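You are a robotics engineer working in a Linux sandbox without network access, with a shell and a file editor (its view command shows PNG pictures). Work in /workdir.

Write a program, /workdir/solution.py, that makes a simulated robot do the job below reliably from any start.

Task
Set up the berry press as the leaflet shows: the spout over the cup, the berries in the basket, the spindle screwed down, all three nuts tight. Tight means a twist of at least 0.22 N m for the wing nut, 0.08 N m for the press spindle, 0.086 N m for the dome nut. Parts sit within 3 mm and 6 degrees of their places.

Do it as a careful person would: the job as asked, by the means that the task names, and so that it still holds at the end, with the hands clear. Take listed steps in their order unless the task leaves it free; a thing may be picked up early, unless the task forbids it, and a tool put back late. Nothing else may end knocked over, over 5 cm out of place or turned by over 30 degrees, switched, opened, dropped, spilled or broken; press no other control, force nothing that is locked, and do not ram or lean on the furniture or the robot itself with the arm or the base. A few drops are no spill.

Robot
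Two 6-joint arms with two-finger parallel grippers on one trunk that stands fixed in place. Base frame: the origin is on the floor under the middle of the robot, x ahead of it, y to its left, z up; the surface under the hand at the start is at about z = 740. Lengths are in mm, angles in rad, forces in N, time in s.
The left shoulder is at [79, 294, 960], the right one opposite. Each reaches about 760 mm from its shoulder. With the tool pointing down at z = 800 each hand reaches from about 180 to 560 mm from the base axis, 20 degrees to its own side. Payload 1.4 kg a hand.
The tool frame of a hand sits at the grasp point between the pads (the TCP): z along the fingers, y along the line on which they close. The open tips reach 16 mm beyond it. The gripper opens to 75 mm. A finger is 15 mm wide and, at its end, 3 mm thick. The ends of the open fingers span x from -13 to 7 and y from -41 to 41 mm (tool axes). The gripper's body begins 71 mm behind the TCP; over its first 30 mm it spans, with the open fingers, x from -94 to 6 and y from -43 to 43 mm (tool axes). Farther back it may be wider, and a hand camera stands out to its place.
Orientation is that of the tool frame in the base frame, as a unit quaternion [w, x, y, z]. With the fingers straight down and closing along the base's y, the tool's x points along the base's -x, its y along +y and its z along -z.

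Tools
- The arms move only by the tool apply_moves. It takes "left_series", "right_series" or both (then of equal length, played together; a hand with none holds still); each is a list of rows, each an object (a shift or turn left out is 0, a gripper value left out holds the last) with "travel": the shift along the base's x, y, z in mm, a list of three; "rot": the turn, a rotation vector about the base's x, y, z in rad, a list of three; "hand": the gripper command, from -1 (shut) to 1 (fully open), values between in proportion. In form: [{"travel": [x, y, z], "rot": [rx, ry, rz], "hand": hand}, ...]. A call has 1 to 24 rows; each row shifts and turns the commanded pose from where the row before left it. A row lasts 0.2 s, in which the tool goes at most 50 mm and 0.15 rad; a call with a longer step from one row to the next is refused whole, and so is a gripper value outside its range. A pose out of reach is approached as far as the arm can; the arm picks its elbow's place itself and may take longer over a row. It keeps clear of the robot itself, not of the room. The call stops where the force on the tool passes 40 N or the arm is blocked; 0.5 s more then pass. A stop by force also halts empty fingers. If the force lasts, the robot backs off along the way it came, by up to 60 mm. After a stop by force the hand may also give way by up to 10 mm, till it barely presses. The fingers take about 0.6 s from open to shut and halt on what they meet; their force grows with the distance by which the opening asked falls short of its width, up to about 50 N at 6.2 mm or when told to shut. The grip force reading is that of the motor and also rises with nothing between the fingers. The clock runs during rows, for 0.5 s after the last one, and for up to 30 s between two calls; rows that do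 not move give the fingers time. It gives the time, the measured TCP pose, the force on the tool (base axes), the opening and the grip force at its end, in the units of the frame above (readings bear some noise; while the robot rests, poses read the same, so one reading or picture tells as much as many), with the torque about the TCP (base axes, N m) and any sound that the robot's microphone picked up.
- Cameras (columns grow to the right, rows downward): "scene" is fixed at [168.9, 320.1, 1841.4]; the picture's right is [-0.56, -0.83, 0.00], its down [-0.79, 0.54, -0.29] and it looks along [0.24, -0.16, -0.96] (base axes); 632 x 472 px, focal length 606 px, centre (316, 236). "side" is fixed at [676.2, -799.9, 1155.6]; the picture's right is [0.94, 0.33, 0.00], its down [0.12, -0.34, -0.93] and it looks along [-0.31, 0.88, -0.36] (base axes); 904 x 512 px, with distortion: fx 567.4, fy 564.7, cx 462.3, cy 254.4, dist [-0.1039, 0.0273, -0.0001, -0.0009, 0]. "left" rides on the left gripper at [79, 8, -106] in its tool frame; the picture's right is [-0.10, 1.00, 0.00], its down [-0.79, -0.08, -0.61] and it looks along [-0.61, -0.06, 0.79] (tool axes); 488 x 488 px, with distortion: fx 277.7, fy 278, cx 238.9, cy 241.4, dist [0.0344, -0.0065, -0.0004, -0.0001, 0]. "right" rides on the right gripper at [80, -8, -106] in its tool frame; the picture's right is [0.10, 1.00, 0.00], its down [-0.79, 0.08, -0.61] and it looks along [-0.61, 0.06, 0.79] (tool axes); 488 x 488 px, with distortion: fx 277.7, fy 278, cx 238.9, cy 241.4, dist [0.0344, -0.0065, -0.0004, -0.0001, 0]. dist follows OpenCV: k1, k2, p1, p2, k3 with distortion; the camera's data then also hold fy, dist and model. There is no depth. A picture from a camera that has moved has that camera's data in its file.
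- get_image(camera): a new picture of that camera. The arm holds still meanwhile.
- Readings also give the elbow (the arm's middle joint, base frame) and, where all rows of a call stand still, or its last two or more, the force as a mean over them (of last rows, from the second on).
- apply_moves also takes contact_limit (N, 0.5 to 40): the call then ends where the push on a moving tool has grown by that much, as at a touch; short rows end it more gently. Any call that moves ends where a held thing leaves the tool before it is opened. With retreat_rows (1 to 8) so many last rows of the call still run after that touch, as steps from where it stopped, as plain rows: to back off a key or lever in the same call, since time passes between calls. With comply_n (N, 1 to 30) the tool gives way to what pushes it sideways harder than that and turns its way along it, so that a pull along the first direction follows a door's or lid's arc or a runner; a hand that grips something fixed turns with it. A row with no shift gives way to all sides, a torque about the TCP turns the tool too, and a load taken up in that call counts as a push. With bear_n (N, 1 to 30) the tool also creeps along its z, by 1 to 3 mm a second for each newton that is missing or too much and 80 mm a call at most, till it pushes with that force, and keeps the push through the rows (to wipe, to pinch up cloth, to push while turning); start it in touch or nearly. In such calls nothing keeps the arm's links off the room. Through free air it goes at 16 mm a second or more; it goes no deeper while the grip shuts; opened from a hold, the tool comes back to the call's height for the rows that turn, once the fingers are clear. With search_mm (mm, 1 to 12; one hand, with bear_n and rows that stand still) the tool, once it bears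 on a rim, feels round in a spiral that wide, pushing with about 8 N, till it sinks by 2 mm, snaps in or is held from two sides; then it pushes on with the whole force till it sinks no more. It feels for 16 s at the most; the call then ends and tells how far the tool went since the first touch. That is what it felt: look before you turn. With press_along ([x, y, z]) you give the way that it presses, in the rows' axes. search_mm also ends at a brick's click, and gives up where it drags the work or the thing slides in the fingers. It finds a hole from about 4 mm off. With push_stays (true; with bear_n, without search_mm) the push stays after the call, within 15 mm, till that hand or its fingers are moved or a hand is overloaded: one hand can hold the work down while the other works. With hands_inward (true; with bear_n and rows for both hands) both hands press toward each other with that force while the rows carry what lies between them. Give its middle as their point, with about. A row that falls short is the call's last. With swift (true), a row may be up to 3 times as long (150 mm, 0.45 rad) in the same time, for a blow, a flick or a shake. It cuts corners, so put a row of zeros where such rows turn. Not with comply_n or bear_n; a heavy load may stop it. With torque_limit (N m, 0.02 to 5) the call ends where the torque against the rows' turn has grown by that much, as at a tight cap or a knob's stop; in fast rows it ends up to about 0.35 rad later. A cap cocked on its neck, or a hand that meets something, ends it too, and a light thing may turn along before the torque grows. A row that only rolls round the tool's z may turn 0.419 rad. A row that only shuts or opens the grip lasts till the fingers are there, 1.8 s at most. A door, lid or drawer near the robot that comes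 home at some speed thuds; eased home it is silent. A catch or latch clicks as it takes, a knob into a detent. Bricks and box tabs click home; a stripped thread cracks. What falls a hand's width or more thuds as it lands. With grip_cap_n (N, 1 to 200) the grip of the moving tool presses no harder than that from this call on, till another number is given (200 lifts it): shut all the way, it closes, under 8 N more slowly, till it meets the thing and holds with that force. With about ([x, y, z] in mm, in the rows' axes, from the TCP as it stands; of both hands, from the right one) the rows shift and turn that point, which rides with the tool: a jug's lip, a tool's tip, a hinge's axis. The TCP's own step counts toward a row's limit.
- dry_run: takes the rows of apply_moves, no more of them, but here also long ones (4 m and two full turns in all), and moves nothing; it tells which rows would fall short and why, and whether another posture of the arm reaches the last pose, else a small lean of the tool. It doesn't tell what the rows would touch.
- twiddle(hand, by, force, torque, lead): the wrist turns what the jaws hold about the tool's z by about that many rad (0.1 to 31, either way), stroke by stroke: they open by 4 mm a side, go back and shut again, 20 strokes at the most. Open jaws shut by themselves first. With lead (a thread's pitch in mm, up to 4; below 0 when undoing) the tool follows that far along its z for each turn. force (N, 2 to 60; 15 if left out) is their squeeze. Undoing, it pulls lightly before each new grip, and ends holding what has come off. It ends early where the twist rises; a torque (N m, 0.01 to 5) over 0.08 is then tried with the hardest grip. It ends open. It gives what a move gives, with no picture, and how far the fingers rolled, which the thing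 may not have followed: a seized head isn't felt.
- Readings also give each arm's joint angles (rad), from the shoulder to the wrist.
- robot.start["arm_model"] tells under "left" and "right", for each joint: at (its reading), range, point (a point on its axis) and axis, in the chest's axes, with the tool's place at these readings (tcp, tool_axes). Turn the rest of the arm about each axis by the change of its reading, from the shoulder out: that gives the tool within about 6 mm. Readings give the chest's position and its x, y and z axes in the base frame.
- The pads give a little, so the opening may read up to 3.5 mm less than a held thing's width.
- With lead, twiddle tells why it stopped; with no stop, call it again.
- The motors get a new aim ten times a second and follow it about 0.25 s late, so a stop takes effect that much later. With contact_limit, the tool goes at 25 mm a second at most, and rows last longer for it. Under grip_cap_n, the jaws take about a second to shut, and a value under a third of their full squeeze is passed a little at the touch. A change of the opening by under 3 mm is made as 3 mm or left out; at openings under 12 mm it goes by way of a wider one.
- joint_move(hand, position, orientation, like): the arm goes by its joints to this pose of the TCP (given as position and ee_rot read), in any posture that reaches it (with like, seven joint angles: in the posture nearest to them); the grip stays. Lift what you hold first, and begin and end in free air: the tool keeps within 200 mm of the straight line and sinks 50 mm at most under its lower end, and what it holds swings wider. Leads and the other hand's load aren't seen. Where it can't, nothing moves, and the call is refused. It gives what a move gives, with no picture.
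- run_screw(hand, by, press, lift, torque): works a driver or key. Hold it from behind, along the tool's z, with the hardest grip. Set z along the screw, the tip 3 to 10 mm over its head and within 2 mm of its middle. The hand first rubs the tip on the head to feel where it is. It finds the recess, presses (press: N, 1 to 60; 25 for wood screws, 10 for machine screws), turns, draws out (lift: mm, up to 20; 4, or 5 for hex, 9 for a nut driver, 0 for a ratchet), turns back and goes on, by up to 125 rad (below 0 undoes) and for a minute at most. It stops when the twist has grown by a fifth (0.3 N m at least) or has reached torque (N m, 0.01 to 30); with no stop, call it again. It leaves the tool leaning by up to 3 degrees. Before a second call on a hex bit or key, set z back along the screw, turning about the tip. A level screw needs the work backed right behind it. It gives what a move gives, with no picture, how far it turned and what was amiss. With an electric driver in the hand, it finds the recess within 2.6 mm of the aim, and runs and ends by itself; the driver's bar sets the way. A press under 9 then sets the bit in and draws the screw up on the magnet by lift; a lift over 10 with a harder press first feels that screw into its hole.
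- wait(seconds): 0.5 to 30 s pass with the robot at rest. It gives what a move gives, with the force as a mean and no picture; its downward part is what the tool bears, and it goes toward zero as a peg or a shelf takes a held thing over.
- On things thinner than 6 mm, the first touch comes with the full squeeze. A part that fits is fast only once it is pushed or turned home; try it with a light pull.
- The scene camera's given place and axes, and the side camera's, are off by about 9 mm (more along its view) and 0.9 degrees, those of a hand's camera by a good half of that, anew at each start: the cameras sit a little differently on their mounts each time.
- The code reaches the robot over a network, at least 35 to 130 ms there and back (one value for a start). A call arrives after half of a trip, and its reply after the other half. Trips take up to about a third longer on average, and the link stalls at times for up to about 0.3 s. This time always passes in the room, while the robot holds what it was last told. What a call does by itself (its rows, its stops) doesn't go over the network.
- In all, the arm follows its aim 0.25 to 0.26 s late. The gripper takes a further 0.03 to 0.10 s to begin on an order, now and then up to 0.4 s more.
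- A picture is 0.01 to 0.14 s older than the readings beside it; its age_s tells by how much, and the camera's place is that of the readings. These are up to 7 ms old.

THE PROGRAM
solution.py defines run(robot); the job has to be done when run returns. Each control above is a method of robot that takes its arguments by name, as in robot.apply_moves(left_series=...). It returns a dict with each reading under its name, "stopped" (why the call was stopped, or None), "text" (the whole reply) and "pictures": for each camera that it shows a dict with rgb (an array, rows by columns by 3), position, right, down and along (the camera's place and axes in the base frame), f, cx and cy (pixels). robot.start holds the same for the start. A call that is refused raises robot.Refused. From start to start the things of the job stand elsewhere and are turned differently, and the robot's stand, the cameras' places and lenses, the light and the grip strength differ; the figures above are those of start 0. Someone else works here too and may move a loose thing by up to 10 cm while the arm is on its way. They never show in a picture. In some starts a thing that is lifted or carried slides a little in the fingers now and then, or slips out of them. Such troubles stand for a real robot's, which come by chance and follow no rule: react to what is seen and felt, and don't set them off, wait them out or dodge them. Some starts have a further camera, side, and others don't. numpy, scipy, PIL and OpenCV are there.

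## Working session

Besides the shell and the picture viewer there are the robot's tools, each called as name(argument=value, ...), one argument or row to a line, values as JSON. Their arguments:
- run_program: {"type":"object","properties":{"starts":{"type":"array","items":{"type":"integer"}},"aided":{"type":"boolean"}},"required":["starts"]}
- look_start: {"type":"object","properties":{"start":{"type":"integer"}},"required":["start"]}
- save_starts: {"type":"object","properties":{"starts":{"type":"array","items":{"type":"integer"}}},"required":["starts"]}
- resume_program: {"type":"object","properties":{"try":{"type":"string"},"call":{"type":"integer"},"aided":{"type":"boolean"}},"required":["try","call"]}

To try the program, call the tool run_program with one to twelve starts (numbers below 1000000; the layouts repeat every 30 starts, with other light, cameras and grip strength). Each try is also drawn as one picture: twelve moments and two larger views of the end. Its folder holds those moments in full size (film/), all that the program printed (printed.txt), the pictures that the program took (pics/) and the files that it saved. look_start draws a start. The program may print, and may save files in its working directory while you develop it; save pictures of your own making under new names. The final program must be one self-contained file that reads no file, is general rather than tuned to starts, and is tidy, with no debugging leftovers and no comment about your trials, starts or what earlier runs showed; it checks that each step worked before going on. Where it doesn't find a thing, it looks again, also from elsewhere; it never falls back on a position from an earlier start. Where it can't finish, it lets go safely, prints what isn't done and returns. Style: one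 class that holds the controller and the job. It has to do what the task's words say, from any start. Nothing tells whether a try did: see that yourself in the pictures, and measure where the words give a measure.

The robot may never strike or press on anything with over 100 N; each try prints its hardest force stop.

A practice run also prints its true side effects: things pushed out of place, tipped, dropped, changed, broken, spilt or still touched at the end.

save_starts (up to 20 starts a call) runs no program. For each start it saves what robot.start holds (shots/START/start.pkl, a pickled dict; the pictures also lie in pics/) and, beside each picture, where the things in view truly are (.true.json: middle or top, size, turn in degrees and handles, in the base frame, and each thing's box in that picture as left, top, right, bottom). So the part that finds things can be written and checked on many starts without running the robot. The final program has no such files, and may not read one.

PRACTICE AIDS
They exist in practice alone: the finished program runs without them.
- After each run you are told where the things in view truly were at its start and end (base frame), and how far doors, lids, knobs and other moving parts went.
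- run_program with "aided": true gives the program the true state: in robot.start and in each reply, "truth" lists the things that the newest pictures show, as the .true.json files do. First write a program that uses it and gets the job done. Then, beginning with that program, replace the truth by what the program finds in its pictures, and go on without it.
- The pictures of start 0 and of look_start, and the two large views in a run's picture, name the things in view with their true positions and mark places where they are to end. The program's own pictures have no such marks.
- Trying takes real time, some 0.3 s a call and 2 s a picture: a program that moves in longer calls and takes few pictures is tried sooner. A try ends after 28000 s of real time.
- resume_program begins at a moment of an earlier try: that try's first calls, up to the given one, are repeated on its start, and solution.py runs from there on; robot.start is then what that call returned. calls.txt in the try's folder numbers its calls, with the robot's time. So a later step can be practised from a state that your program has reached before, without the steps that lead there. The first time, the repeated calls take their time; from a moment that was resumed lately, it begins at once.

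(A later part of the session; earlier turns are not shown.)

```bash
cd /workdir && cat src/p3_vision.py src/p4_arm.py
```

```text
# ---------------------------------------------------------------- pictures

class View:
    """A picture with the pose of its camera, and the means to fit known solids to it."""

    def __init__(self, picture, T=None):
        axes = np.stack([picture["right"], picture["down"], picture["along"]], 1)
        self.T = pose(rot_nearest(axes), picture["position"]) if T is None else T
        self.focal = np.array([picture["f"], picture.get("fy", picture["f"])])
        self.centre = np.array([picture["cx"], picture["cy"]])
        self.dist = np.array(picture.get("dist", np.zeros(5)), float)
        self.rgb = np.asarray(picture["rgb"])
        self.smooth = cv2.GaussianBlur(self.rgb.astype(np.float32), (0, 0), 0.6)
        self.blockers = [([ROBOT], pose())]
        self.strengths, self.levels = None, {}

    def coarser(self, factor):
        """The same view with pixels that are about this many times as large."""
        factor = 1.3 ** max(round(np.log(factor) / np.log(1.3)), 0)
        if factor not in self.levels:
            view = self.levels[factor] = copy(self)
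            view.smooth = cv2.resize(self.smooth, None, fx=1 / factor, fy=1 / factor, interpolation=cv2.INTER_AREA)
            view.focal, view.centre, view.strengths = self.focal / factor, (self.centre + 0.5) / factor - 0.5, None
        self.levels[factor].T = self.T
        return self.levels[factor]

    def project(self, points):
        local = (np.asarray(points, float) - self.T[:3, 3]) @ self.T[:3, :3]
        depth = np.maximum(local[..., 2], 1e-3)
        x, y = local[..., 0] / depth, local[..., 1] / depth
        r = np.minimum(x * x + y * y, 3)
        k1, k2, p1, p2, k3 = self.dist
        g = 1 + r * (k1 + r * (k2 + r * k3))
        u, v = x * g + 2 * p1 * x * y + p2 * (r + 2 * x * x), y * g + p1 * (r + 2 * y * y) + 2 * p2 * x * y
        return np.stack([u, v], -1) * self.focal + self.centre

    def inside(self, pixels, margin=3):
        return ((pixels > margin) & (pixels < np.array(self.smooth.shape[1::-1]) - 1 - margin)).all(-1)

    def tints(self, points):
        """Brightness, redness and blueness, as logarithms, toward a grid of points; NaN beyond the picture."""
        pixels = self.project(points).astype(np.float32)
        red, green, blue = np.moveaxis(np.log(cv2.remap(self.smooth, pixels, None, cv2.INTER_LINEAR) + 10), -1, 0)
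        return np.where(self.inside(pixels)[..., None], np.stack([green, red - green, blue - green], -1), np.nan)

    def behind(self, things, points):
        """Which of the points are hidden by any of the things, given as (solids, pose)."""
        hit = np.zeros(points.shape[:-1], bool)
        for solids, T in things:
            back = inv(T)
            hit[~hit] = hidden(solids, apply(back, points[~hit]), apply(back, self.T[:3, 3]))
        return hit

    def samples(self, solids, T, others=()):
        """The visible edge points of solids at T: points, pixels, normals in the picture, weights."""
        eye = self.T[:3, 3]
        local_eye = apply(inv(T), eye)
        rows = np.vstack([solid.edges(local_eye) for solid in solids])
        points = apply(T, rows[:, :3])
        pixels = self.project(points)
        seen = self.inside(pixels) & ((points - eye) @ self.T[:3, 2] > 15)
        seen[seen] = ~self.behind([(solids, T), *self.blockers, *others], points[seen])
        rows, pixels = rows[seen], pixels[seen]
        tangent = self.project(apply(T, rows[:, :3] + 0.2 * rows[:, 3:6])) - pixels
        length = norm(tangent, axis=1) + 1e-9
        normals = np.stack([tangent[:, 1], -tangent[:, 0]], 1) / length[:, None]
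        return points[seen], pixels, normals, rows[:, 6] * np.minimum(5 * length, 1)

    def nearest_edges(self, pixels, normals, spread):
        """For each pixel, how far along its normal the likeliest edge lies, and how clear it is."""
        reach = np.ceil(2.2 * spread)
        steps = np.arange(-reach - 0.5, reach + 0.6, 0.5)
        colour = 0
        for aside in (-1.2, 0, 1.2):
            grid = pixels[:, None] + steps[:, None] * normals[:, None] + aside * (normals[:, None, ::-1] * (-1, 1))
            colour = colour + cv2.remap(self.smooth, grid.astype(np.float32), None, cv2.INTER_LINEAR,
                                        borderMode=cv2.BORDER_REPLICATE) / 3
        slope = (colour[:, 2:] - colour[:, :-2]) / (colour.mean(1, keepdims=True) + 15)
        grey = slope.mean(2, keepdims=True)
        g = np.sqrt(grey[..., 0] ** 2 + 3 * ((slope - grey) ** 2).sum(2))
        left, mid, right, steps = g[:, :-2], g[:, 1:-1], g[:, 2:], steps[2:-2]
        peak = mid * ((mid >= left) & (mid > right))
        best = np.arange(len(g)), (peak / (peak + 0.12) * np.exp(-0.5 * (steps / spread) ** 2)).argmax(1)
        bend = np.minimum(left[best] - 2 * mid[best] + right[best], -1e-6)
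        distance = steps[best[1]] + 0.25 * np.clip((left[best] - right[best]) / bend, -1, 1)
        return distance, peak[best] ** 2 / (peak[best] ** 2 + 0.07 ** 2)

    def fit(self, solids, T, mean, covariance, others=(), spreads=(3, 2, 1.5, 1.2, 1, 1)):
        """Refines the pose T, given the covariance of its offset from mean.

        Returns the pose, the covariance that is left, and the share of the visible edges that was
        found. Edges may all seem a little too far out or in, which is allowed for as a seventh unknown.
        """
        prior = np.zeros((7, 7))
        prior[:6, :6], prior[6, 6] = inv(covariance), 1 / 0.15 ** 2
        for spread in spreads:
            points, pixels, normals, weights = self.samples(solids, T, others)
            if len(points) < 12:
                return T, covariance, 0.0
            distance, clear = self.nearest_edges(pixels, normals, spread)
            G = np.stack([((self.project(points + 0.01 * e) - pixels) * normals).sum(1) * 100 for e in np.eye(3)], 1)
            outward = pixels - pixels.mean(0)
            swell = (outward * normals).sum(1) / norm(outward, axis=1).mean()
            J = np.column_stack([G, np.cross(points - T[:3, 3], G), swell])
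            x, x0 = np.zeros(7), np.append(offset(T, mean), 0)
            for _ in range(5):
                trust = weights * clear / (1 + (2 * (distance - J @ x) / spread) ** 2) ** 1.5 / spread ** 2
                left = inv(J.T * trust @ J + prior)
                x = left @ (J.T * trust @ distance - prior @ x0)
            T = nudged(T, x[:6])
        found = weights * clear * np.exp(-0.5 * ((distance - J @ x) / 0.8) ** 2)
        return T, left[:6, :6], found.sum() / weights.sum()

    def edge_strengths(self):
        """How clear an edge lies at each pixel, for each of twelve directions of its normal."""
        if self.strengths is None:
            image = cv2.GaussianBlur(self.smooth, (0, 0), 0.5)
            level = cv2.GaussianBlur(image, (0, 0), 3) + 15
            slopes = [cv2.Sobel(image, cv2.CV_32F, dx, 1 - dx, scale=1 / 8) / level for dx in (1, 0)]
            greys = [s.mean(2, keepdims=True) for s in slopes]
            gx, gy = (np.concatenate([g, 1.73 * (s - g)], 2) for s, g in zip(slopes, greys))
            xx, yy, xy = (gx * gx).sum(2), (gy * gy).sum(2), (gx * gy).sum(2)
            turns = [(float(np.cos(a)), float(np.sin(a))) for a in np.arange(12) * PI / 12]
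            across = [np.sqrt(np.maximum(c * c * xx + s * s * yy + 2 * c * s * xy, 0)) for c, s in turns]
            clean = [np.maximum(across[k] - 1.5 * across[k - 6], 0) for k in range(12)]
            self.strengths = np.stack([cv2.GaussianBlur(g / (g + 0.04), (0, 0), 1.0) for g in clean])
        return self.strengths

    def search(self, solids, poses, shifts, others=(), most=160, least=5):
        """The best of the shifts for each of the poses, as (score, pose), the best first."""
        strengths, found = self.edge_strengths(), []
        for T in poses:
            points, _, normals, weights = self.samples(solids, T, others)
            if len(points) < 12:
                continue
            some = np.linspace(0, len(points) - 1, min(most, len(points))).astype(int)
            bins = np.rint(np.arctan2(normals[some, 1], normals[some, 0]) * 12 / PI).astype(int) % 12
            pixels = np.rint(self.project(points[some] + shifts[:, None])).astype(int)
            u, v = (np.clip(pixels[..., i], 0, strengths.shape[2 - i] - 1) for i in (0, 1))
            scores = strengths[bins, v, u] @ weights[some] / (weights[some].sum() + least)
            found.append((scores.max(), shifted(T, shifts[scores.argmax()])))
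        return sorted(found, key=lambda item: -item[0])

    def judge(self, part, T, share, others):
        """The log odds that a part lies at T, from the share of its edges found and the colours in and round it."""
        eye, corners = self.T[:3, 3], apply(T, part.points)
        shadow = eye + (corners - eye) * ((eye[2] - TABLE) / np.maximum(eye[2] - corners[:, 2:], 0.4 * (eye[2] - TABLE)))
        low, high = shadow.min(0)[:2], shadow.max(0)[:2]
        step = max(1.0, (high - low).max() / 70)
        grid = grid_of(flat(*(low + high) / 2, z=TABLE - 1), *(high - low) / 2 + 30 * step, step)
        tints = self.tints(grid)
        inside, clear = self.behind([(part.solids, T)], grid), np.isfinite(tints[..., 0])
        near = cv2.distanceTransform(np.uint8(~inside), cv2.DIST_L2, 3) * step < 14 + 0.1 * part.radius
        clear[near] &= ~self.behind([*self.blockers, *others], grid[near])
        body, rim = inside & clear, near & ~inside & clear
        if body.sum() < 20 or rim.sum() < 20:
            return -np.inf
        contrast = contrasts(tints)
        alike = likeness(contrast, part.tint)
        stray = norm((contrast[body].mean(0) - part.tint) / ((0.13, 0.022, 0.03) + (0, 0.12, 0.17) * np.abs(part.tint)))
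        colours = (5 * alike[body].mean() - 4 * min(alike[rim].sum() / body.sum(), 1) - 1.2 * min(stray, 6)
                   + 4.2 * woodiness(contrast[rim], 0, 0.08).mean() - 5.4)
        return 13.5 * (share - SHARES[part.kind]) + colours * (0.35 if part.kind == "basket" else 1)

    def shown(self, part, T, others):
        """The share of a part at T that is in the picture and behind nothing else."""
        points = apply(T, part.cloud)
        return (self.inside(self.project(points)) & ~self.behind([*self.blockers, *others], points)).mean()

    def grain(self, point):
        """The size of a pixel at a point."""
        return norm(point - self.T[:3, 3]) / self.focal[0]

    def blobs(self, part, grid, contrast, others, most=6):
        """The places on the table at which the colour is most like a part's, from a grid of contrasts 3 mm apart."""
        scale = max(0.15 * (18 if part.kind == "spindle" else min(part.radius, 25 + 0.25 * part.radius)), 1.33)
        alike = likeness(contrast, part.tint).astype(np.float32)
        middle, n = cv2.GaussianBlur(alike, (0, 0), scale), part.radius / 3 + part.top / 6 + scale
        ways = [np.rint(n * rot_z(k * PI / 12)[:2, 0]).astype(int) for k in range(12)]
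        through = np.max([np.minimum(np.roll(middle, way, (0, 1)), np.roll(middle, -way, (0, 1))) for way in ways], 0)
        response = middle - 0.5 * cv2.GaussianBlur(alike, (0, 0), 2.5 * scale) - 0.7 * through
        peaks = (response == cv2.dilate(response, np.ones((int(5 * scale) | 1,) * 2))) & (response > 0.1)
        points, eye = grid[peaks][np.argsort(-response[peaks])], self.T[:3, 3]
        points = points[~self.behind([*self.blockers, *others], points)][:most]
        return eye + (points - eye) * (1 - 0.4 * part.top / (eye[2] - TABLE))

    def match(self, part, point, reach, others):
        """How a part lies best on the table within reach of a point, and how at quite another turn: (odds, pose)."""
        grain = self.grain(point)
        step, period = max(part.radius / 20, 1.2, grain, reach / 25), 2 * PI / part.yaws
        yaws = np.arange(0, period, min(2 * step / part.radius, 0.25)) if part.yaws < 24 else [0]
        coarse = self.coarser(step / grain / 1.3)
        covariance = np.diag([5, 5, 3, 0.01, 0.01, 0.1 if part.yaws < 24 else 0.001]) ** 2
        found = coarse.search(part.solids, [flat(*point[:2], yaw) @ part.rest for yaw in yaws], disc_of_shifts(reach, step), others, 100)
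        matches = []
        while found and len(matches) < 2:
            start = found[0][1]
            T = coarse.fit(part.solids, start, start, covariance, others, (2, 1.5, 1))[0]
            T, _, share = self.fit(part.solids, T, start, covariance, others)
            matches.append((self.judge(part, T, share, others), T))
            if matches[0][0] < -2:
                break
            if part.kind == "pan" and len(matches) == 1:
                return self.spouts(part, T, covariance, others)
            found = [item for item in found if abs(wrap(offset(item[1], T)[5], period)) > period / 4]
        return matches

    def spouts(self, part, T, covariance, others):
        """Matches for a pan whose bowl lies at T, with the two likeliest turns of its spout."""
        turns = [T @ pose(rot_z(yaw)) for yaw in np.arange(0, 2 * PI, 0.05)]
        found, matches = self.search(part.solids[1:], turns, np.zeros((1, 3)), [*others, (part.solids[:1], T)], least=40), []
        while found and len(matches) < 2:
            T, _, share = self.fit(part.solids, found[0][1], found[0][1], covariance, others)
            matches.append((min(self.judge(part, T, share, others), 0.5 + 30 * max(found[0][0] - 0.15, 0)), T))
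            found = [item for item in found if abs(offset(item[1], T)[5]) > 0.5]
        return matches


def disc_of_shifts(radius, step, heights=(0,)):
    ticks = np.arange(-(radius // step), radius // step + 1) * step
    return np.array([(x, y, z) for x in ticks for y in ticks for z in heights if np.hypot(x, y) <= radius], float)


def grid_of(T, half_x, half_y, step):
    """Points on the x-y plane of the pose T, rows along x and columns along y."""
    x, y = np.meshgrid(np.arange(-half_x, half_x + 1, step), np.arange(-half_y, half_y + 1, step), indexing="ij")
    return apply(T, np.stack([x, y, 0 * x], -1))


def wood_tint(tints):
    """The table's redness and blueness in this light, from tints that mostly show it."""
    tint = np.array(WOOD)
    for spread in (0.12, 0.07, 0.05, 0.05):
        weights = woodiness(tints, tint, spread)
        tint = (np.nansum(tints[..., 1:] * weights[..., None], (0, 1)) + WOOD) / (weights.sum() + 1)
    return tint


def woodiness(tints, tint, spread=0.05):
    """How much each of the tints is like the table's, from 0 to 1."""
    return np.nan_to_num(np.exp(-0.5 * (((tints[..., 1:] - tint) / (0.7 * spread, spread)) ** 2).sum(-1)))


def contrasts(tints):
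    """A grid of tints less those of the bare table round each."""
    weights = woodiness(tints, wood_tint(tints))[..., None] + 1e-9
    sums = np.dstack([np.nan_to_num(tints) * weights, weights])
    sums = cv2.resize(cv2.GaussianBlur(sums[::2, ::2], (0, 0), 6), sums.shape[1::-1]) + 0.01 * sums.sum((0, 1)) / weights.sum()
    return tints - sums[..., :3] / sums[..., 3:]


def likeness(contrast, tint):
    """How likely each contrast is to come from a thing of this tint, rather than from the table or something else."""
    spread, grain = (0.35, 0.045, 0.06) + (0, 0.35, 0.4) * np.abs(tint), np.array([0.15, 0.025, 0.035])
    own = np.exp(-0.5 * (((contrast - tint) / spread) ** 2).sum(-1))
    table = np.exp(-0.5 * ((contrast / grain) ** 2).sum(-1)) * (spread / grain).prod()
    return np.nan_to_num(own / (own + table + 0.03))


def find_table(view, step=6):
    """The spot of the table top, with its x pointing away from the robot, from its colour and its edges."""
    tint = wood_tint(view.tints(grid_of(flat(520, 0), 160, 350, step)))
    rows, columns = (2 * TABLE_HALF / step).astype(int)
    best = (-np.inf,)
    for yaw in np.arange(-75, 75, 1.0) * DEG:
        grid = grid_of(flat(0, 0, yaw) @ pose(p=(550, 0, 0)), 600, 1000, step)
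        tints = view.tints(grid)
        votes = np.where(np.isnan(tints[..., 0]), 0, np.minimum(woodiness(tints, tint), 0.4) - 0.1)
        score = cv2.blur(votes, (columns, rows), borderType=cv2.BORDER_CONSTANT)
        for axis, length, apart in ((0, (columns, 2), rows), (1, (2, rows), columns)):
            slope = np.nan_to_num(norm(np.gradient(tints * (1, 2, 2), axis=axis), axis=2))
            edge = cv2.blur(np.minimum(slope, 0.15), length, borderType=cv2.BORDER_CONSTANT)
            score += 0.25 * (np.roll(edge, apart // 2, axis) + np.roll(edge, -apart // 2, axis))
        best = max(best, (score.max(), *grid.reshape(-1, 3)[score.argmax(), :2], yaw))
    return np.array(best[1:])


# ---------------------------------------------------------------- an arm

JOINT_LOW = np.array([-2.58, -1.53, 0.33, -1.535, 0.04, -2.059])
JOINT_HIGH = np.array([3.01, 2.05, 2.9, 1.535, 3.1, 2.059])
WRIST_TO_TCP = np.array([-44.0, 0.0, -166.3])
UPPER_ARM, FOREARM = 264.0, np.array([245.0, 0.0, 60.0])
STIFFNESS = np.array([80.0, 80.0, 80.0, 10.0, 10.0, 10.0]) * 1000
FRICTION = np.array([4.2, 6.5, 7.5, 6.8, 7, 6.2]) / 1000
PLAY = np.array([0.1, 0.1, 0.15, 0.2, 0.2, 0.2]) * DEG
ERROR_MEAN = np.array([0, 0, 0, 0, 0, 0, 0.6, 0, 0, 0]) * DEG
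ERROR_SPREAD = np.array([1.5, 1.0, 1.0, 1.8, 2.5, 3.0, 0.4, 0.4, 0.4, 0.3]) * DEG
BODY = np.array([(-44, 0, -125, 37), (-44, 0, -166, 38), (50, 0, -118, 10), (20, 0, -122, 10),
                 *[(x, y, z, 10) for x, z in ((87, -114), (72, -119)) for y in (-12, 12)],
                 *[(x, y, -86, 15) for x in (-80, -56, -32, -8) for y in (-29, 0, 29)]], float)
FINGER_BALLS = np.array([(x, r - 0.3, z, r)
                         for z, r in ((13, 2.4), (7, 2.7), (0, 3.2), (-8, 4), (-17, 5), (-28, 7.5), (-42, 10.5), (-60, 13))
                         for x in np.linspace(7 - r, 1.4 * r - 3.5 - 0.95 * (14.5 - z), 2 if z > 10 else 4)])


def hand_balls(gap):
    """Balls (x, y, z, r) in the tool frame that cover the gripper, its camera and its fingers."""
    finger = FINGER_BALLS + (0, gap / 2, 0, 0)
    return np.vstack([BODY, finger, finger * (1, -1, 1, 1)])


def moved_balls(T, balls):
    return np.column_stack([apply(T, balls[:, :3]), balls[:, 3]])


class Arm:
    """What is known of one arm: its kinematics, the errors of its readings, its camera and its load.

    A "reading" is a set of joint angles as the motors count them; a pose is where the tool truly is.
    """

    def __init__(self, name, slot):
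        self.name, self.slot = name, slot
        s = self.side = 1 if name == "left" else -1
        self.base = np.array([60.0, 300.0 * s, 960.0])
        axes = [(-0.0975 * s, 0.9952, 0), (-0.7869, -0.0771 * s, -0.6123), (-0.6094, -0.0597 * s, 0.7906)]
        self.mount = pose(rot_nearest(np.transpose(axes)), (79.6, 7.9 * s, -106.5))
        self.errors = ERROR_MEAN.copy()
        self.views = self.lookouts()
        self.q = self.command = None
        self.gap, self.calls = 75.0, 0
        self.load = self.load_pose = self.load_guess = self.grip = None

    def chain(self, q):
        """The tool's pose by the readings, and balls that cover the arm."""
        R = rot_z(-self.side * q[0])
        shoulder = self.base + 20 * R[:, 0]
        elbow = shoulder + R @ rot_y(q[1])[:, 2] * UPPER_ARM
        wrist = elbow + R @ rot_y(q[1] + q[2] - PI / 2) @ FOREARM
        R = R @ rot_y(q[1] + q[2] + q[3] - PI)
        knuckle = wrist - 74 * R[:, 2]
        centres = [*np.linspace(shoulder, elbow, 6)[2:], *np.linspace(elbow, wrist, 6)[1:], knuckle + 45 * R[:, 0]]
        R = R @ rot_x(self.side * (q[4] - PI / 2)) @ rot_z(self.side * q[5])
        return pose(R @ DOWN, knuckle + R @ WRIST_TO_TCP), np.column_stack([centres, np.full(10, 42.0)])

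    def forward(self, q):
        return self.chain(q)[0]

    def inverse(self, T):
        """The readings for one or many tool poses. Out of reach, the elbow's lies beyond its limit."""
        R = T[..., :3, :3] * (-1, 1, -1)
        x, y, z = np.moveaxis(T[..., :3, 3] - R @ WRIST_TO_TCP - self.base, -1, 0)
        heading = np.arctan2(y, x)
        c, s = np.cos(heading)[..., None], np.sin(heading)[..., None]
        ahead, aside = c * R[..., 0, :] + s * R[..., 1, :], c * R[..., 1, :] - s * R[..., 0, :]
        pitch = np.arctan2(ahead[..., 2], R[..., 2, 2])
        swing, roll = np.arcsin(np.clip(-aside[..., 2], -1, 1)), np.arctan2(aside[..., 0], aside[..., 1])
        r, z, length = np.hypot(x, y) - 20 + 74 * np.sin(pitch), z + 74 * np.cos(pitch), norm(FOREARM)
        bend = np.arccos(np.clip((r * r + z * z - UPPER_ARM ** 2 - length ** 2) / (2 * UPPER_ARM * length), -1, 1))
        q2 = np.arctan2(r, z) - np.arctan2(length * np.sin(bend), UPPER_ARM + length * np.cos(bend))
        q3 = bend + np.arctan2(FOREARM[2], FOREARM[0])
        side = self.side
        return np.stack([-side * heading, q2, q3, pitch - q2 - q3 + PI, PI / 2 + side * swing, side * roll], -1)

    @staticmethod
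    def levers(q):
        """How much gravity bends each of the four middle joints."""
        elbow, hand = np.sin(q[..., 1] + q[..., 2] - 0.24), np.sin(q[..., 1] + q[..., 2] + q[..., 3])
        return np.stack([0.65 * np.sin(q[..., 1]) + 0.45 * elbow + 0.15 * hand, elbow + 0.35 * hand, hand,
                         np.cos(q[..., 4])], -1)

    def friction(self, q):
        """How far each moving joint trails its command."""
        return FRICTION + (0, 0.008 * abs(self.levers(q)[0]), 0, 0, 0, 0)

    def error(self, q):
        """True minus read joint angles: fixed offsets, and sag."""
        error = np.zeros_like(q) + self.errors[:6]
        error[..., 1:5] += self.errors[6:] * self.levers(q)
        return error

    def tool(self, q=None):
        q = self.q if q is None else q
        return self.forward(q + self.error(q))

    def solve(self, T):
        """The readings at which the tool truly has the pose T."""
        q = self.inverse(T)
        return q - self.error(q - self.error(q))

    def slack(self, T):
        """How far the joint nearest to its limit is from it, with the tool at T."""
        q = self.solve(T)
        slack = np.minimum(q - JOINT_LOW, JOINT_HIGH - q).min(-1)
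        return np.where(self.inverse(T)[..., 2] < 0.3, -1, slack)

    def lookouts(self):
        """A coarse grid of the tool's poses from which its camera may look at the table."""
        poses = np.array([pose(aim((bearing + turn) * DEG, lean * DEG), self.base + rot_z(bearing * DEG) @ (reach, 0, z))
                          for bearing in np.arange(-60, 91, 15) * self.side for reach in range(190, 560, 60) for z in (-120, -50, 25, 90)
                          for lean in (-25, -10, 5, 20, 35) for turn in (-40, 0, 40)])
        return poses[self.slack(poses) > 0.15]

    def bearing(self, p):
        return np.arctan2(p[1] - self.base[1], p[0] - self.base[0])

    def distance(self, p):
        return np.hypot(p[0] - self.base[0], p[1] - self.base[1])

    def jacobian(self, q, point=None):
        """Shift and turn, for each joint, of the tool or of a point that rides with it."""
        T = self.forward(q)
        J = np.stack([offset(self.forward(q + 1e-5 * e), T) * 1e5 for e in np.eye(6)], 1)
        if point is not None:
            J[:3] += np.cross(J[3:].T, point - T[:3, 3]).T
        return J

    def push(self, q, force):
        """How far the commands have to lead the joints for the tool to push with this force."""
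        return self.jacobian(q)[:3].T @ force / STIFFNESS if np.any(force) else 0
```

```bash
cd /workdir && cat src/p5_control.py src/p6_plan.py
```

```text
# ---------------------------------------------------------------- the job

RELAY_COST = 9
CATCH = 0.5
SURE = 3.5
SEARCH = [(0, 0), (0, 0), (0, 0), (2, 0), (-2, 0), (0, 2), (0, -2), (0, 0), (2.5, 2.2), (-2.5, -2.2), (2.5, -2.2), (-2.5, 2.2)]

# A part's way in one hand: the tool's pose on it at the start, then the poses of part and tool at the end.
Leg = namedtuple("Leg", "cost arm grip grasp place tool last")
# A straight pull on the post at this x of the frame, and the spots through which the frame goes.
Pull = namedtuple("Pull", "arm post heading length spots")


class Trouble(Exception):
    """A step did not go as it should."""


class BerryPress:
    def __init__(self, robot):
        self.robot = robot
        self.left, self.right = self.arms = Arm("left", slice(0, 10)), Arm("right", slice(10, 20))
        names = ["frame", "holder", "leaflet", *STEPS]
        self.parts = {name: Part(name, slice(20 + 3 * i, 23 + 3 * i)) for i, name in enumerate(names)}
        self.frame = self.parts["frame"]
        self.covariance = np.diag(np.concatenate([ERROR_SPREAD, ERROR_SPREAD, np.ones(3 * len(names))]) ** 2)
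        self.table = flat(*find_table(View(robot.start["pictures"]["scene"])))
        self.area = self.reply = None
        self.read(robot.start)
        for arm in self.arms:
            arm.command = arm.forward(arm.q)

    # ------------------------------------------------------------ controls

    def read(self, reply):
        self.reply = reply
        for arm in self.arms:
            w, *v = unit(np.array(reply[arm.name + "_ee_rot"], float))
            R = rot_exp(2 * np.arctan2(norm(v), w) * unit(np.array(v)))
            arm.q = arm.inverse(pose(R, reply[arm.name + "_position"]))
            arm.gap = reply[arm.name + "_finger_gap"]
        return reply

    def force(self, arm):
        return np.array(self.reply[arm.name + "_contact_force"], float)

    def twist(self, arm):
        return self.reply[arm.name + "_moment"][2]

    def send(self, arm, commands, gaps=None, **options):
        """Commands a series of readings, a row for each. Returns why it stopped, if it did."""
        rows, last = [], arm.command
        for i, q in enumerate(commands):
            T = arm.forward(np.clip(q, JOINT_LOW - (0, 0, 0.03, 0, 0, 0), JOINT_HIGH))
            step = offset(T, last)
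            n = int(max(norm(step[:3]) / 49, norm(step[3:]) / (0.44 if options.get("swift") else 0.148))) + 1
            row = {"travel": (step[:3] / n).tolist(), "rot": (step[3:] / n).tolist()}
            if gaps is not None and gaps[i] is not None:
                row["hand"] = float(np.clip(gaps[i] / 37.5 - 1, -1, 1))
            rows += [row] * n
            last = T
        for i in range(0, len(rows), 24):
            arm.calls += 1
            if self.read(self.robot.apply_moves(**{arm.name + "_series": rows[i:i + 24]}, **options))["stopped"]:
                arm.command = arm.forward(arm.q)
                return self.reply["stopped"]
        arm.command = last
        return None

    def resync(self, arm):
        """The robot's commanded pose creeps from call to call; this sets it to what it is meant to be."""
        v = rot_log(arm.command[:3, :3])
        turn = [float(np.cos(norm(v) / 2)), *(np.sin(norm(v) / 2) * unit(v)).tolist()]
        try:
            self.read(self.robot.joint_move(hand=arm.name, position=arm.command[:3, 3].tolist(), orientation=turn,
                                            like=self.reply[arm.name + "_joint angles"]))
            arm.calls = 0
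        except self.robot.Refused:
            pass

    def commands(self, arm, path, force=0):
        """The commands that lead the joints through these readings against friction and the load's weight."""
        force = force + UP * (arm.load.weight if arm.load else 0)
        commands, ways, path = [], np.zeros(6), np.array([arm.q, *path])
        for i, q in enumerate(path[1:]):
            ahead = path[i + 1:] - path[i]
            far = np.abs(ahead) > 0.003
            ways = np.where(far.any(0), np.sign(ahead[far.argmax(0), range(6)]), ways)
            commands.append(q + ways * arm.friction(q) + arm.push(q, force))
        return commands

    def follow(self, arm, path, gap=None, force=0, **options):
        """Leads the joints through a series of readings; a stop on the way is trouble."""
        stopped = self.send(arm, self.commands(arm, path, force), [gap] * len(path), **options)
        if stopped:
            raise Trouble("the %s arm was stopped: %s" % (arm.name, stopped))

    @staticmethod
    def straight(arm, start, end, pace):
        """Readings along a straight line, about pace mm apart and closer toward the end."""
        step = offset(end, start)
        n = int(max(norm(step[:3]) / pace, norm(step[3:]) / 0.12)) + 1
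        shares = [*np.arange(1, n) / n, 1 - 0.45 / n, 1 - 0.15 / n, 1] if norm(step[:3]) > 5 * n else np.arange(1, n + 1) / n
        return [arm.solve(nudged(start, step * share)) for share in shares]

    def slide(self, arm, T, pace=15.0, **options):
        self.follow(arm, self.straight(arm, arm.tool(), T, pace), **options)

    def land(self, arm, T, lead=(), tolerance=2.0):
        """Follows the readings in lead, then comes down on the pose T; again if it ends too high or aside."""
        target = T
        for _ in range(3):
            self.follow(arm, [*lead, *(arm.solve(shifted(target, h * UP)) for h in (8, 4, 1.5, 0))])
            miss = offset(T, arm.tool())[:3]
            print("   land", miss)
            if np.abs(miss).max() < tolerance:
                break
            target, lead = shifted(target, 0.6 * miss), [arm.solve(shifted(T, 9 * UP))]
        return miss

    def fingers(self, arm, gap, squeeze=200):
        self.send(arm, [arm.q, arm.q], [None, gap], grip_cap_n=squeeze)

    # ------------------------------------------------------------ where things are

    def pose_of(self, part):
        for arm in self.arms:
            if arm.load is part:
                return arm.tool() @ arm.load_pose
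        if part.seat is not None:
            return self.pose_of(self.frame) @ part.seat
        return None if part.spot is None else flat(*part.spot) @ part.rest

    def standing(self, but=()):
        """The parts with known places that are in no hand."""
        return [part for part in self.parts.values()
                if (part.spot is not None or part.seat is not None) and part not in but]

    def unsettle(self, part, spread, turn):
        """Forgets what is known of a part's spot, but for this much."""
        self.covariance[part.slot] = self.covariance[:, part.slot] = 0
        self.covariance[part.slot, part.slot] = np.diag([spread, spread, turn]) ** 2

    def look(self, arm):
        view = View(self.robot.get_image(camera=arm.name)["pictures"][arm.name], arm.tool() @ arm.mount)
        view.blockers.append((finger_solids(arm.gap, 1.2) + [RAIL], arm.tool()))
        return view

    def screens(self, view, part, T):
        """The other parts that may hide this one."""
        eye = view.T[:3, 3]
        found = []
        for other in self.standing([part]) + [arm.load for arm in self.arms if arm.load not in (None, part)]:
            place = self.pose_of(other)
            ray, to = T[:3, 3] - eye, place[:3, 3] - eye
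            if norm(to - ray * np.clip(to @ ray / (ray @ ray), 0, 1)) < part.size + other.size:
                found.append((other.solids, place))
        return found

    def fit_mount(self, arm, pictures):
        """Finds where the camera sits on the hand from the fingers in (picture, opening) pairs."""
        nominal = arm.mount
        prior = np.diag(1 / np.array([4, 4, 4, 0.005, 0.005, 0.005]) ** 2)
        views = [(View(picture), finger_solids(gap)) for picture, gap in pictures]
        for spread in (12, 9, 6, 4, 3, 2, 1.5, 1, 1):
            rows = []
            for view, solids in views:
                view.T, view.blockers = arm.mount, []
                points, pixels, normals, weights = view.samples(solids, pose())
                distance, clear = view.nearest_edges(pixels, normals, spread)
                G = np.stack([((pixels - view.project(points + 0.01 * e)) * normals).sum(1) * 100 for e in np.eye(3)], 1)
                rows.append(np.column_stack([G, np.cross(points - arm.mount[:3, 3], G), distance, weights * clear]))
            rows = np.vstack(rows)
            J, distance, x = rows[:, :6], rows[:, 6], np.zeros(6)
            for _ in range(4):
                trust = rows[:, 7] / (1 + (2 * (distance - J @ x) / spread) ** 2) ** 1.5 * 1.3 / spread ** 2
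                x = np.linalg.solve(J.T * trust @ J + prior, J.T * trust @ distance - prior @ offset(arm.mount, nominal))
            arm.mount = nudged(arm.mount, x)
        return (rows[:, 7] * (np.abs(distance - J @ x) < 0.7)).sum() / rows[:, 7].sum()

    def expect(self, arm, part):
        """How a part's seeming pose depends on what is unknown, and the covariance of that pose."""
        p = self.pose_of(part)[:3, 3]
        J = arm.jacobian(arm.q, p)
        H = np.zeros((6, len(self.covariance)))
        H[:, arm.slot] = -np.hstack([J, J[:, 1:5] * arm.levers(arm.q)])
        H[:, part.slot] = np.transpose([np.eye(6)[0], np.eye(6)[1], [part.spot[1] - p[1], p[0] - part.spot[0], 0, 0, 0, 1]])
        return H, H @ self.covariance @ H.T + J * PLAY ** 2 @ J.T + np.diag([0.3] * 3 + [0.003] * 3) ** 2

    def sight(self, arm, view, part, enough=0.35, start=None):
        """Fits a part on the table to a hand's picture, and learns from it about the part and the arm.

        Returns where the part is for this hand, or None where it isn't seen as expected.
        """
        mean = self.pose_of(part)
        H, S = self.expect(arm, part)
        others = self.screens(view, part, mean)
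        if start is None:
            radius = np.clip(2.5 * np.sqrt(max(S[0, 0], S[1, 1])), 4, 45)
            turn = 0 if part.yaws > 4 else min(2.5 * np.sqrt(S[5, 5]), PI)
            step = min(3 / part.size, 0.2) * (1 + turn)
            poses = [flat(*part.spot + (0, 0, k * step)) @ part.rest for k in np.arange(-(turn // step), turn // step + 1)]
            heights = np.array([-1.5, 0, 1.5]) * np.sqrt(S[2, 2]) if S[2, 2] > 9 else [0]
            found = view.search(part.solids, poses, disc_of_shifts(radius, max(1.0, radius / 22), heights), others)
            start = found[0][1] if found else mean
        spreads = (6, 4, 3, 2, 1.5, 1, 1) if S[3, 3] + S[4, 4] > 0.02 ** 2 and part.size > 60 else (3, 2, 1.5, 1.2, 1, 1)
        T, left, share = view.fit(part.solids, start, mean, S, others, spreads)
        x = offset(T, mean)
        self.note(view, part, T, others, share, x, x @ inv(S) @ x)
        if share < enough or x @ inv(S) @ x > 30:
            return None
        gain = self.covariance @ H.T @ inv(S)
        self.covariance -= gain @ (S - left) @ gain.T
        change, before = gain @ x, arm.tool()
        for each in self.arms:
            each.errors += change[each.slot]
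        for each in self.parts.values():
            if each.spot is not None:
                each.spot += change[each.slot]
        shift = arm.tool() @ inv(before)
        view.T = shift @ view.T
        view.blockers[-1] = view.blockers[-1][0], arm.tool()
        return shift @ T

    def refit(self, view, part, mean, spread, lean, turn, axes=np.eye(3)):
        """Fits a part that is near the pose mean. Returns its pose, and the share of its edges found."""
        others = self.screens(view, part, mean)
        covariance = np.diag([0, 0, 0, lean, lean, turn]) ** 2.0
        covariance[:3, :3] = axes * np.square(spread) @ axes.T
        shifts = disc_of_shifts(2.5, 0.25) * spread @ axes.T
        step = 2 / part.size
        poses = [mean @ pose(rot_z(k * step)) for k in np.arange(-(2 * turn // step), 2 * turn // step + 1)]
        found = view.search(part.solids, poses, shifts, others)
        if not found:
            return mean, 0.0
        T, _, share = view.fit(part.solids, found[0][1], mean, covariance, others)
        self.note(view, part, T, others, share, offset(T, mean), 0)
        return T, share

    def note(self, *_):
        pass

    # ------------------------------------------------------------ keeping clear

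    def clearance(self, balls, but=(), extra=()):
        """How far each ball (x, y, z, r) is from the table, the things on it and the walls that may border it."""
        points, radii = balls[:, :3], balls[:, 3]
        beyond = np.abs(points) - STAND
        stand = norm(np.maximum(beyond, 0), axis=1) + np.minimum(beyond.max(1), 0)
        x, y, z = apply(inv(self.table), points).T
        gaps = np.minimum(np.min([z, stand, TABLE_HALF[0] - x, TABLE_HALF[1] - np.abs(y)], 0) - radii, 60)
        for part, T in [(part, self.pose_of(part)) for part in self.standing(but)] + list(extra):
            near = norm(points - T[:3, 3], axis=1) - radii < part.size + 40
            if near.any():
                local = apply(inv(T), points[near])
                gaps[near] = np.min([gaps[near], *[solid.distance(local) - radii[near] for solid in part.solids]], 0)
        return gaps

    def room(self, arm, path, gap, but=(), load=True):
        """For each reading of a path, how far the arm, its hand and its load are from anything."""
        hand = hand_balls(gap)
        if arm.load and load:
            cloud = apply(arm.load_pose, arm.load.cloud)
            hand = np.vstack([hand, np.column_stack([cloud, np.ones(len(cloud))])])
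        balls = []
        for q in path:
            T, links = arm.chain(q + arm.error(q))
            balls.append(np.vstack([moved_balls(T, hand), links]))
        return self.clearance(np.vstack(balls), but).reshape(len(path), -1).min(1)

    @staticmethod
    def raised(arm, T, z):
        """Readings with the tool at height z above T, leant out or drawn back as far as it takes."""
        T = shifted(T, (z - T[2, 3]) * UP)
        outward, aside, _ = rot_z(arm.bearing(T[:3, 3])).T
        choices = sorted(((lean, back) for lean in range(0, 50, 3) for back in range(0, 200, 15)),
                         key=lambda c: 3 * c[0] + c[1])
        poses = np.array([shifted(turned(T, T[:3, 3], -aside * lean * DEG), -back * outward) for lean, back in choices])
        slack = arm.slack(poses)
        return arm.solve(poses[np.argmax(np.minimum(slack, 0.15))])

    def route(self, arm, goal, gap):
        """Corner readings of a clear way to the pose goal: up, across and down again."""
        start, end = arm.tool(), arm.solve(goal)
        hang = 16 if arm.load is None else max(16, *(start[2, 3] - apply(start @ arm.load_pose, arm.load.cloud)[:, 2]))
        low, top = TABLE + 85 + hang, max(start[2, 3], goal[2, 3])
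        near = norm(offset(goal, start)[:3]) < 70
        best = -1e3, None
        for z in [None] * bool(near) + [*np.arange(max(low, top), max(top + 90, TABLE + 250 + hang), 20)]:
            legs = [[] if z is None else [self.raised(arm, T, h) for h in np.arange(z, T[2, 3] + 8, -30)]
                    for T in (start, goal)]
            corners = np.array([arm.q, *legs[0][::-1], *legs[1], end])
            path, way = self.resample(arm, corners, 10, 0.1)
            room = self.room(arm, path, gap)
            first, last = np.minimum(room[[0, -1]], 0.7 * room[[0, -1]]) - 1
            wanted = np.minimum(18, np.minimum(first + 0.2 * way, last + 0.2 * (way[-1] - way)))
            if (room >= wanted).all():
                return corners
            best = max(best, ((room - wanted).min(), corners), key=lambda item: item[0])
        if best[0] < -10:
            raise Trouble("no clear way for the %s arm" % arm.name)
        return best[1]

    @staticmethod
    def resample(arm, corners, mm, rad, ease=False):
        """Readings along the corners, at most so far apart, and the way in mm to each."""
        points = np.array([arm.forward(q)[:3, 3] for q in corners])
        turns = np.abs(np.diff(corners, axis=0)) * (2.2, 2.2, 2, 1.3, 1.3, 1)
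        marks = np.append(0, np.cumsum(np.maximum(norm(np.diff(points, axis=0), axis=1) / mm, turns.max(1) / rad) + 1e-6))
        n = int(marks[-1]) + 1
        ticks = np.arange(n + 1.0)
        if ease:
            ticks = np.unique(np.clip([0.35, *np.arange(1, n - 0.9), n - 0.9, n - 0.4, n - 0.12, n], 0.35, n))
        ticks *= marks[-1] / n
        return np.stack([np.interp(ticks, marks, joint) for joint in corners.T], 1), ticks * mm

    def travel(self, arm, goal, gap=None):
        """Takes the tool to the pose goal on a clear way, and sets the opening once it is under way."""
        for _ in range(3):
            corners = self.route(arm, goal, max(gap or 0, arm.gap))
            path = list(self.resample(arm, corners, 42, 0.3, ease=True)[0])
            gaps = [None if i < min(2, len(path) - 1) else gap for i in range(len(path))]
            stopped = self.send(arm, self.commands(arm, path), gaps, swift=True)
            if stopped:
                raise Trouble("the %s arm was stopped: %s" % (arm.name, stopped))
            there = norm(offset(arm.tool(), goal) * (1, 1, 1, 200, 200, 200)) < 22
            if not there:
                print("   fell short", show(offset(arm.tool(), goal)), arm.q)
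                arm.command = arm.forward(arm.q)
            if arm.calls > 5 or not there:
                self.resync(arm)
            if there:
                return
        raise Trouble("the %s arm fell short" % arm.name)

    def home(self, arm):
        """Where a hand waits: high, drawn in, and as far to its side as the walls allow."""
        for heading in np.arange(50, 0, -12) * DEG * arm.side:
            T = pose(aim(heading, 5 * DEG), arm.base + rot_z(heading) @ (215, 0, 35))
            if self.room(arm, [arm.solve(T)], 75).min() > 35:
                break
        return T

    def park(self, arm):
        if norm(offset(arm.tool(), self.home(arm))[:3]) > 30:
            self.travel(arm, self.home(arm))

    def make_way(self, arm):
        """Parks the other arm."""
        self.park(self.right if arm is self.left else self.left)

    # ------------------------------------------------------------ choosing holds

    @staticmethod
    def hold_costs(arm, grip, poses, rise):
        """The cost of each hold (grasp, turn) on a part at these poses; infinite where it is out of reach."""
        tools = np.asarray(poses)[..., None, None, :, :] @ grip.grasps
        slack = np.minimum(arm.slack(tools), arm.slack(shifted(tools, rise * UP)))
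        lowest = (tools[..., 2, :3] @ BODY[:, :3].T + tools[..., 2, 3:] - BODY[:, 3]).min(-1)
        able = (slack > 0.03) & (np.abs(tools[..., 2, 1]) < 0.15) & (lowest > TABLE + 1.5)
        lean = np.arctan2(-tools[..., 2, 0], -tools[..., 2, 2])
        cost = ((lean - 8 * DEG) / (30 * DEG)) ** 2 + 0.15 / np.maximum(slack, 0.03) + 0.1 * arm.solve(tools)[..., 5] ** 2
        return np.where(able, cost, np.inf)

    def clear_hold(self, arm, part, T, grasps, costs, rise, gap):
        """The cheapest of the grasps that touches nothing else, as (cost, tool pose), or None."""
        best = None
        for turn in np.argsort(costs):
            if not np.isfinite(costs[turn]) or best and costs[turn] > best[0]:
                break
            tool = T @ grasps[turn]
            balls = np.vstack([moved_balls(tool, hand_balls(gap)), arm.chain(arm.inverse(tool))[1]])
            balls = np.vstack([balls + (0, 0, z, 0) for z in np.linspace(0, rise, int(rise / 25) + 2)])
            high = balls[:, 2] - balls[:, 3] > tool[2, 3] - 4
            gaps = self.clearance(balls, [part])
            if gaps.min() > -1.5 and gaps[high].min() > 3:
                option = costs[turn] + 12 / min(gaps[high].min(), 24), tool
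                best = option if best is None or option[0] < best[0] else best
        return best

    def clear_holds(self, arm, part, grip, poses, rise, gap):
        """For each grasp its least cost at any of the poses, and the (part's pose, tool's pose) of that."""
        costs = self.hold_costs(arm, grip, poses, rise)
        least, holds = np.full(len(grip.grasps), np.inf), {}
        for k, grasps in enumerate(grip.grasps):
            for i in np.argsort(costs[:, k].min(1)):
                if costs[i, k].min() < least[k]:
                    option = self.clear_hold(arm, part, poses[i], grasps, costs[i, k], rise, gap)
                    if option and option[0] < least[k]:
                        least[k], holds[k] = option[0], (poses[i], option[1])
        return least, holds

    def free_spots(self, part, keep_out=()):
        """Poses at which a part may be put down on the table, and a cost for each."""
        grid = np.array([(x, y) for x in range(200, 640, 30) for y in range(-480, 481, 30)], float)
        taken = [other.footprint(self.pose_of(other)) for other in self.standing([part])] + list(keep_out)
        poses, costs = [], []
        for yaw in np.arange(0, 2 * PI / part.yaws - 1e-6, 30 * DEG):
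            rim = part.footprint(pose(rot_z(yaw)) @ part.rest)
            points = grid[:, None] + np.vstack([rim, rim.mean(0)])
            free = np.min([outside(outline, points).min(1) for outline in taken], 0)
            for i in np.flatnonzero((free > 18) & (outside(self.area, points).max(1) < -5)):
                poses.append(flat(*grid[i], yaw) @ part.rest)
                costs.append(60 / min(free[i], 70) + norm(grid[i] - part.spot[:2]) / 400)
        some = np.argsort(costs)[::len(costs) * part.grip.grasps[..., 0, 0].size // 150000 + 1]
        return np.array(poses)[some], np.array(costs)[some]

    def plan_carry(self, part, ends, keep_out=()):
        """The first leg of the cheapest way to an end, by way of the table where need be.

        ends gives for each arm the cost and the hold of each grasp at the end of the way.
        """
        here = self.pose_of(part)

        def takes_with(grip):
            return {arm: self.clear_holds(arm, part, grip, [here], part.lift(grip), grip.open) for arm in self.arms}

        def spot_costs_with(grip):
            return np.array([self.hold_costs(arm, grip, spots, part.lift(grip)) for arm in self.arms])

        takes = takes_with(part.grip)
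        legs = [Leg(takes[arm][0][k] + ends[arm][0][k], arm, part.grip, inv(here) @ takes[arm][1][k][1], *ends[arm][1][k], True)
                for arm in self.arms for k in takes[arm][1] if k in ends[arm][1]]
        if min([leg.cost for leg in legs], default=np.inf) > RELAY_COST:
            spots, spot_costs = self.free_spots(part, keep_out)
            costs = spot_costs_with(part.grip)
            onward = np.array([ends[arm][0] for arm in self.arms])[:, None]
            for _ in range(3):
                rest = (costs.min(3) + onward).min((0, 2)) + spot_costs + RELAY_COST
                onward = np.minimum(onward, (costs.min(3) + rest[:, None]).min(1, keepdims=True))
            for grip in part.grips:
                if grip is not part.grip:
                    if any(leg.grip is part.grip for leg in legs):
                        break
                    takes, costs = takes_with(grip), spot_costs_with(grip)
                totals = np.array([takes[arm][0] for arm in self.arms])[:, None] + costs.min(3) + rest[:, None]
                for i, spot, k in zip(*np.unravel_index(np.argsort(totals, None)[:150], totals.shape)):
                    arm = self.arms[i]
                    option = np.isfinite(totals[i, spot, k]) and self.clear_hold(
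                        arm, part, spots[spot], grip.grasps[k], costs[i, spot, k], part.lift(grip), grip.open)
                    if option:
                        legs.append(Leg(totals[i, spot, k], arm, grip, inv(here) @ takes[arm][1][k][1], spots[spot], option[1], False))
                        break
        if not legs:
            raise Trouble("no hand can carry the " + part.name)
        return min(legs, key=lambda leg: leg.cost)
```

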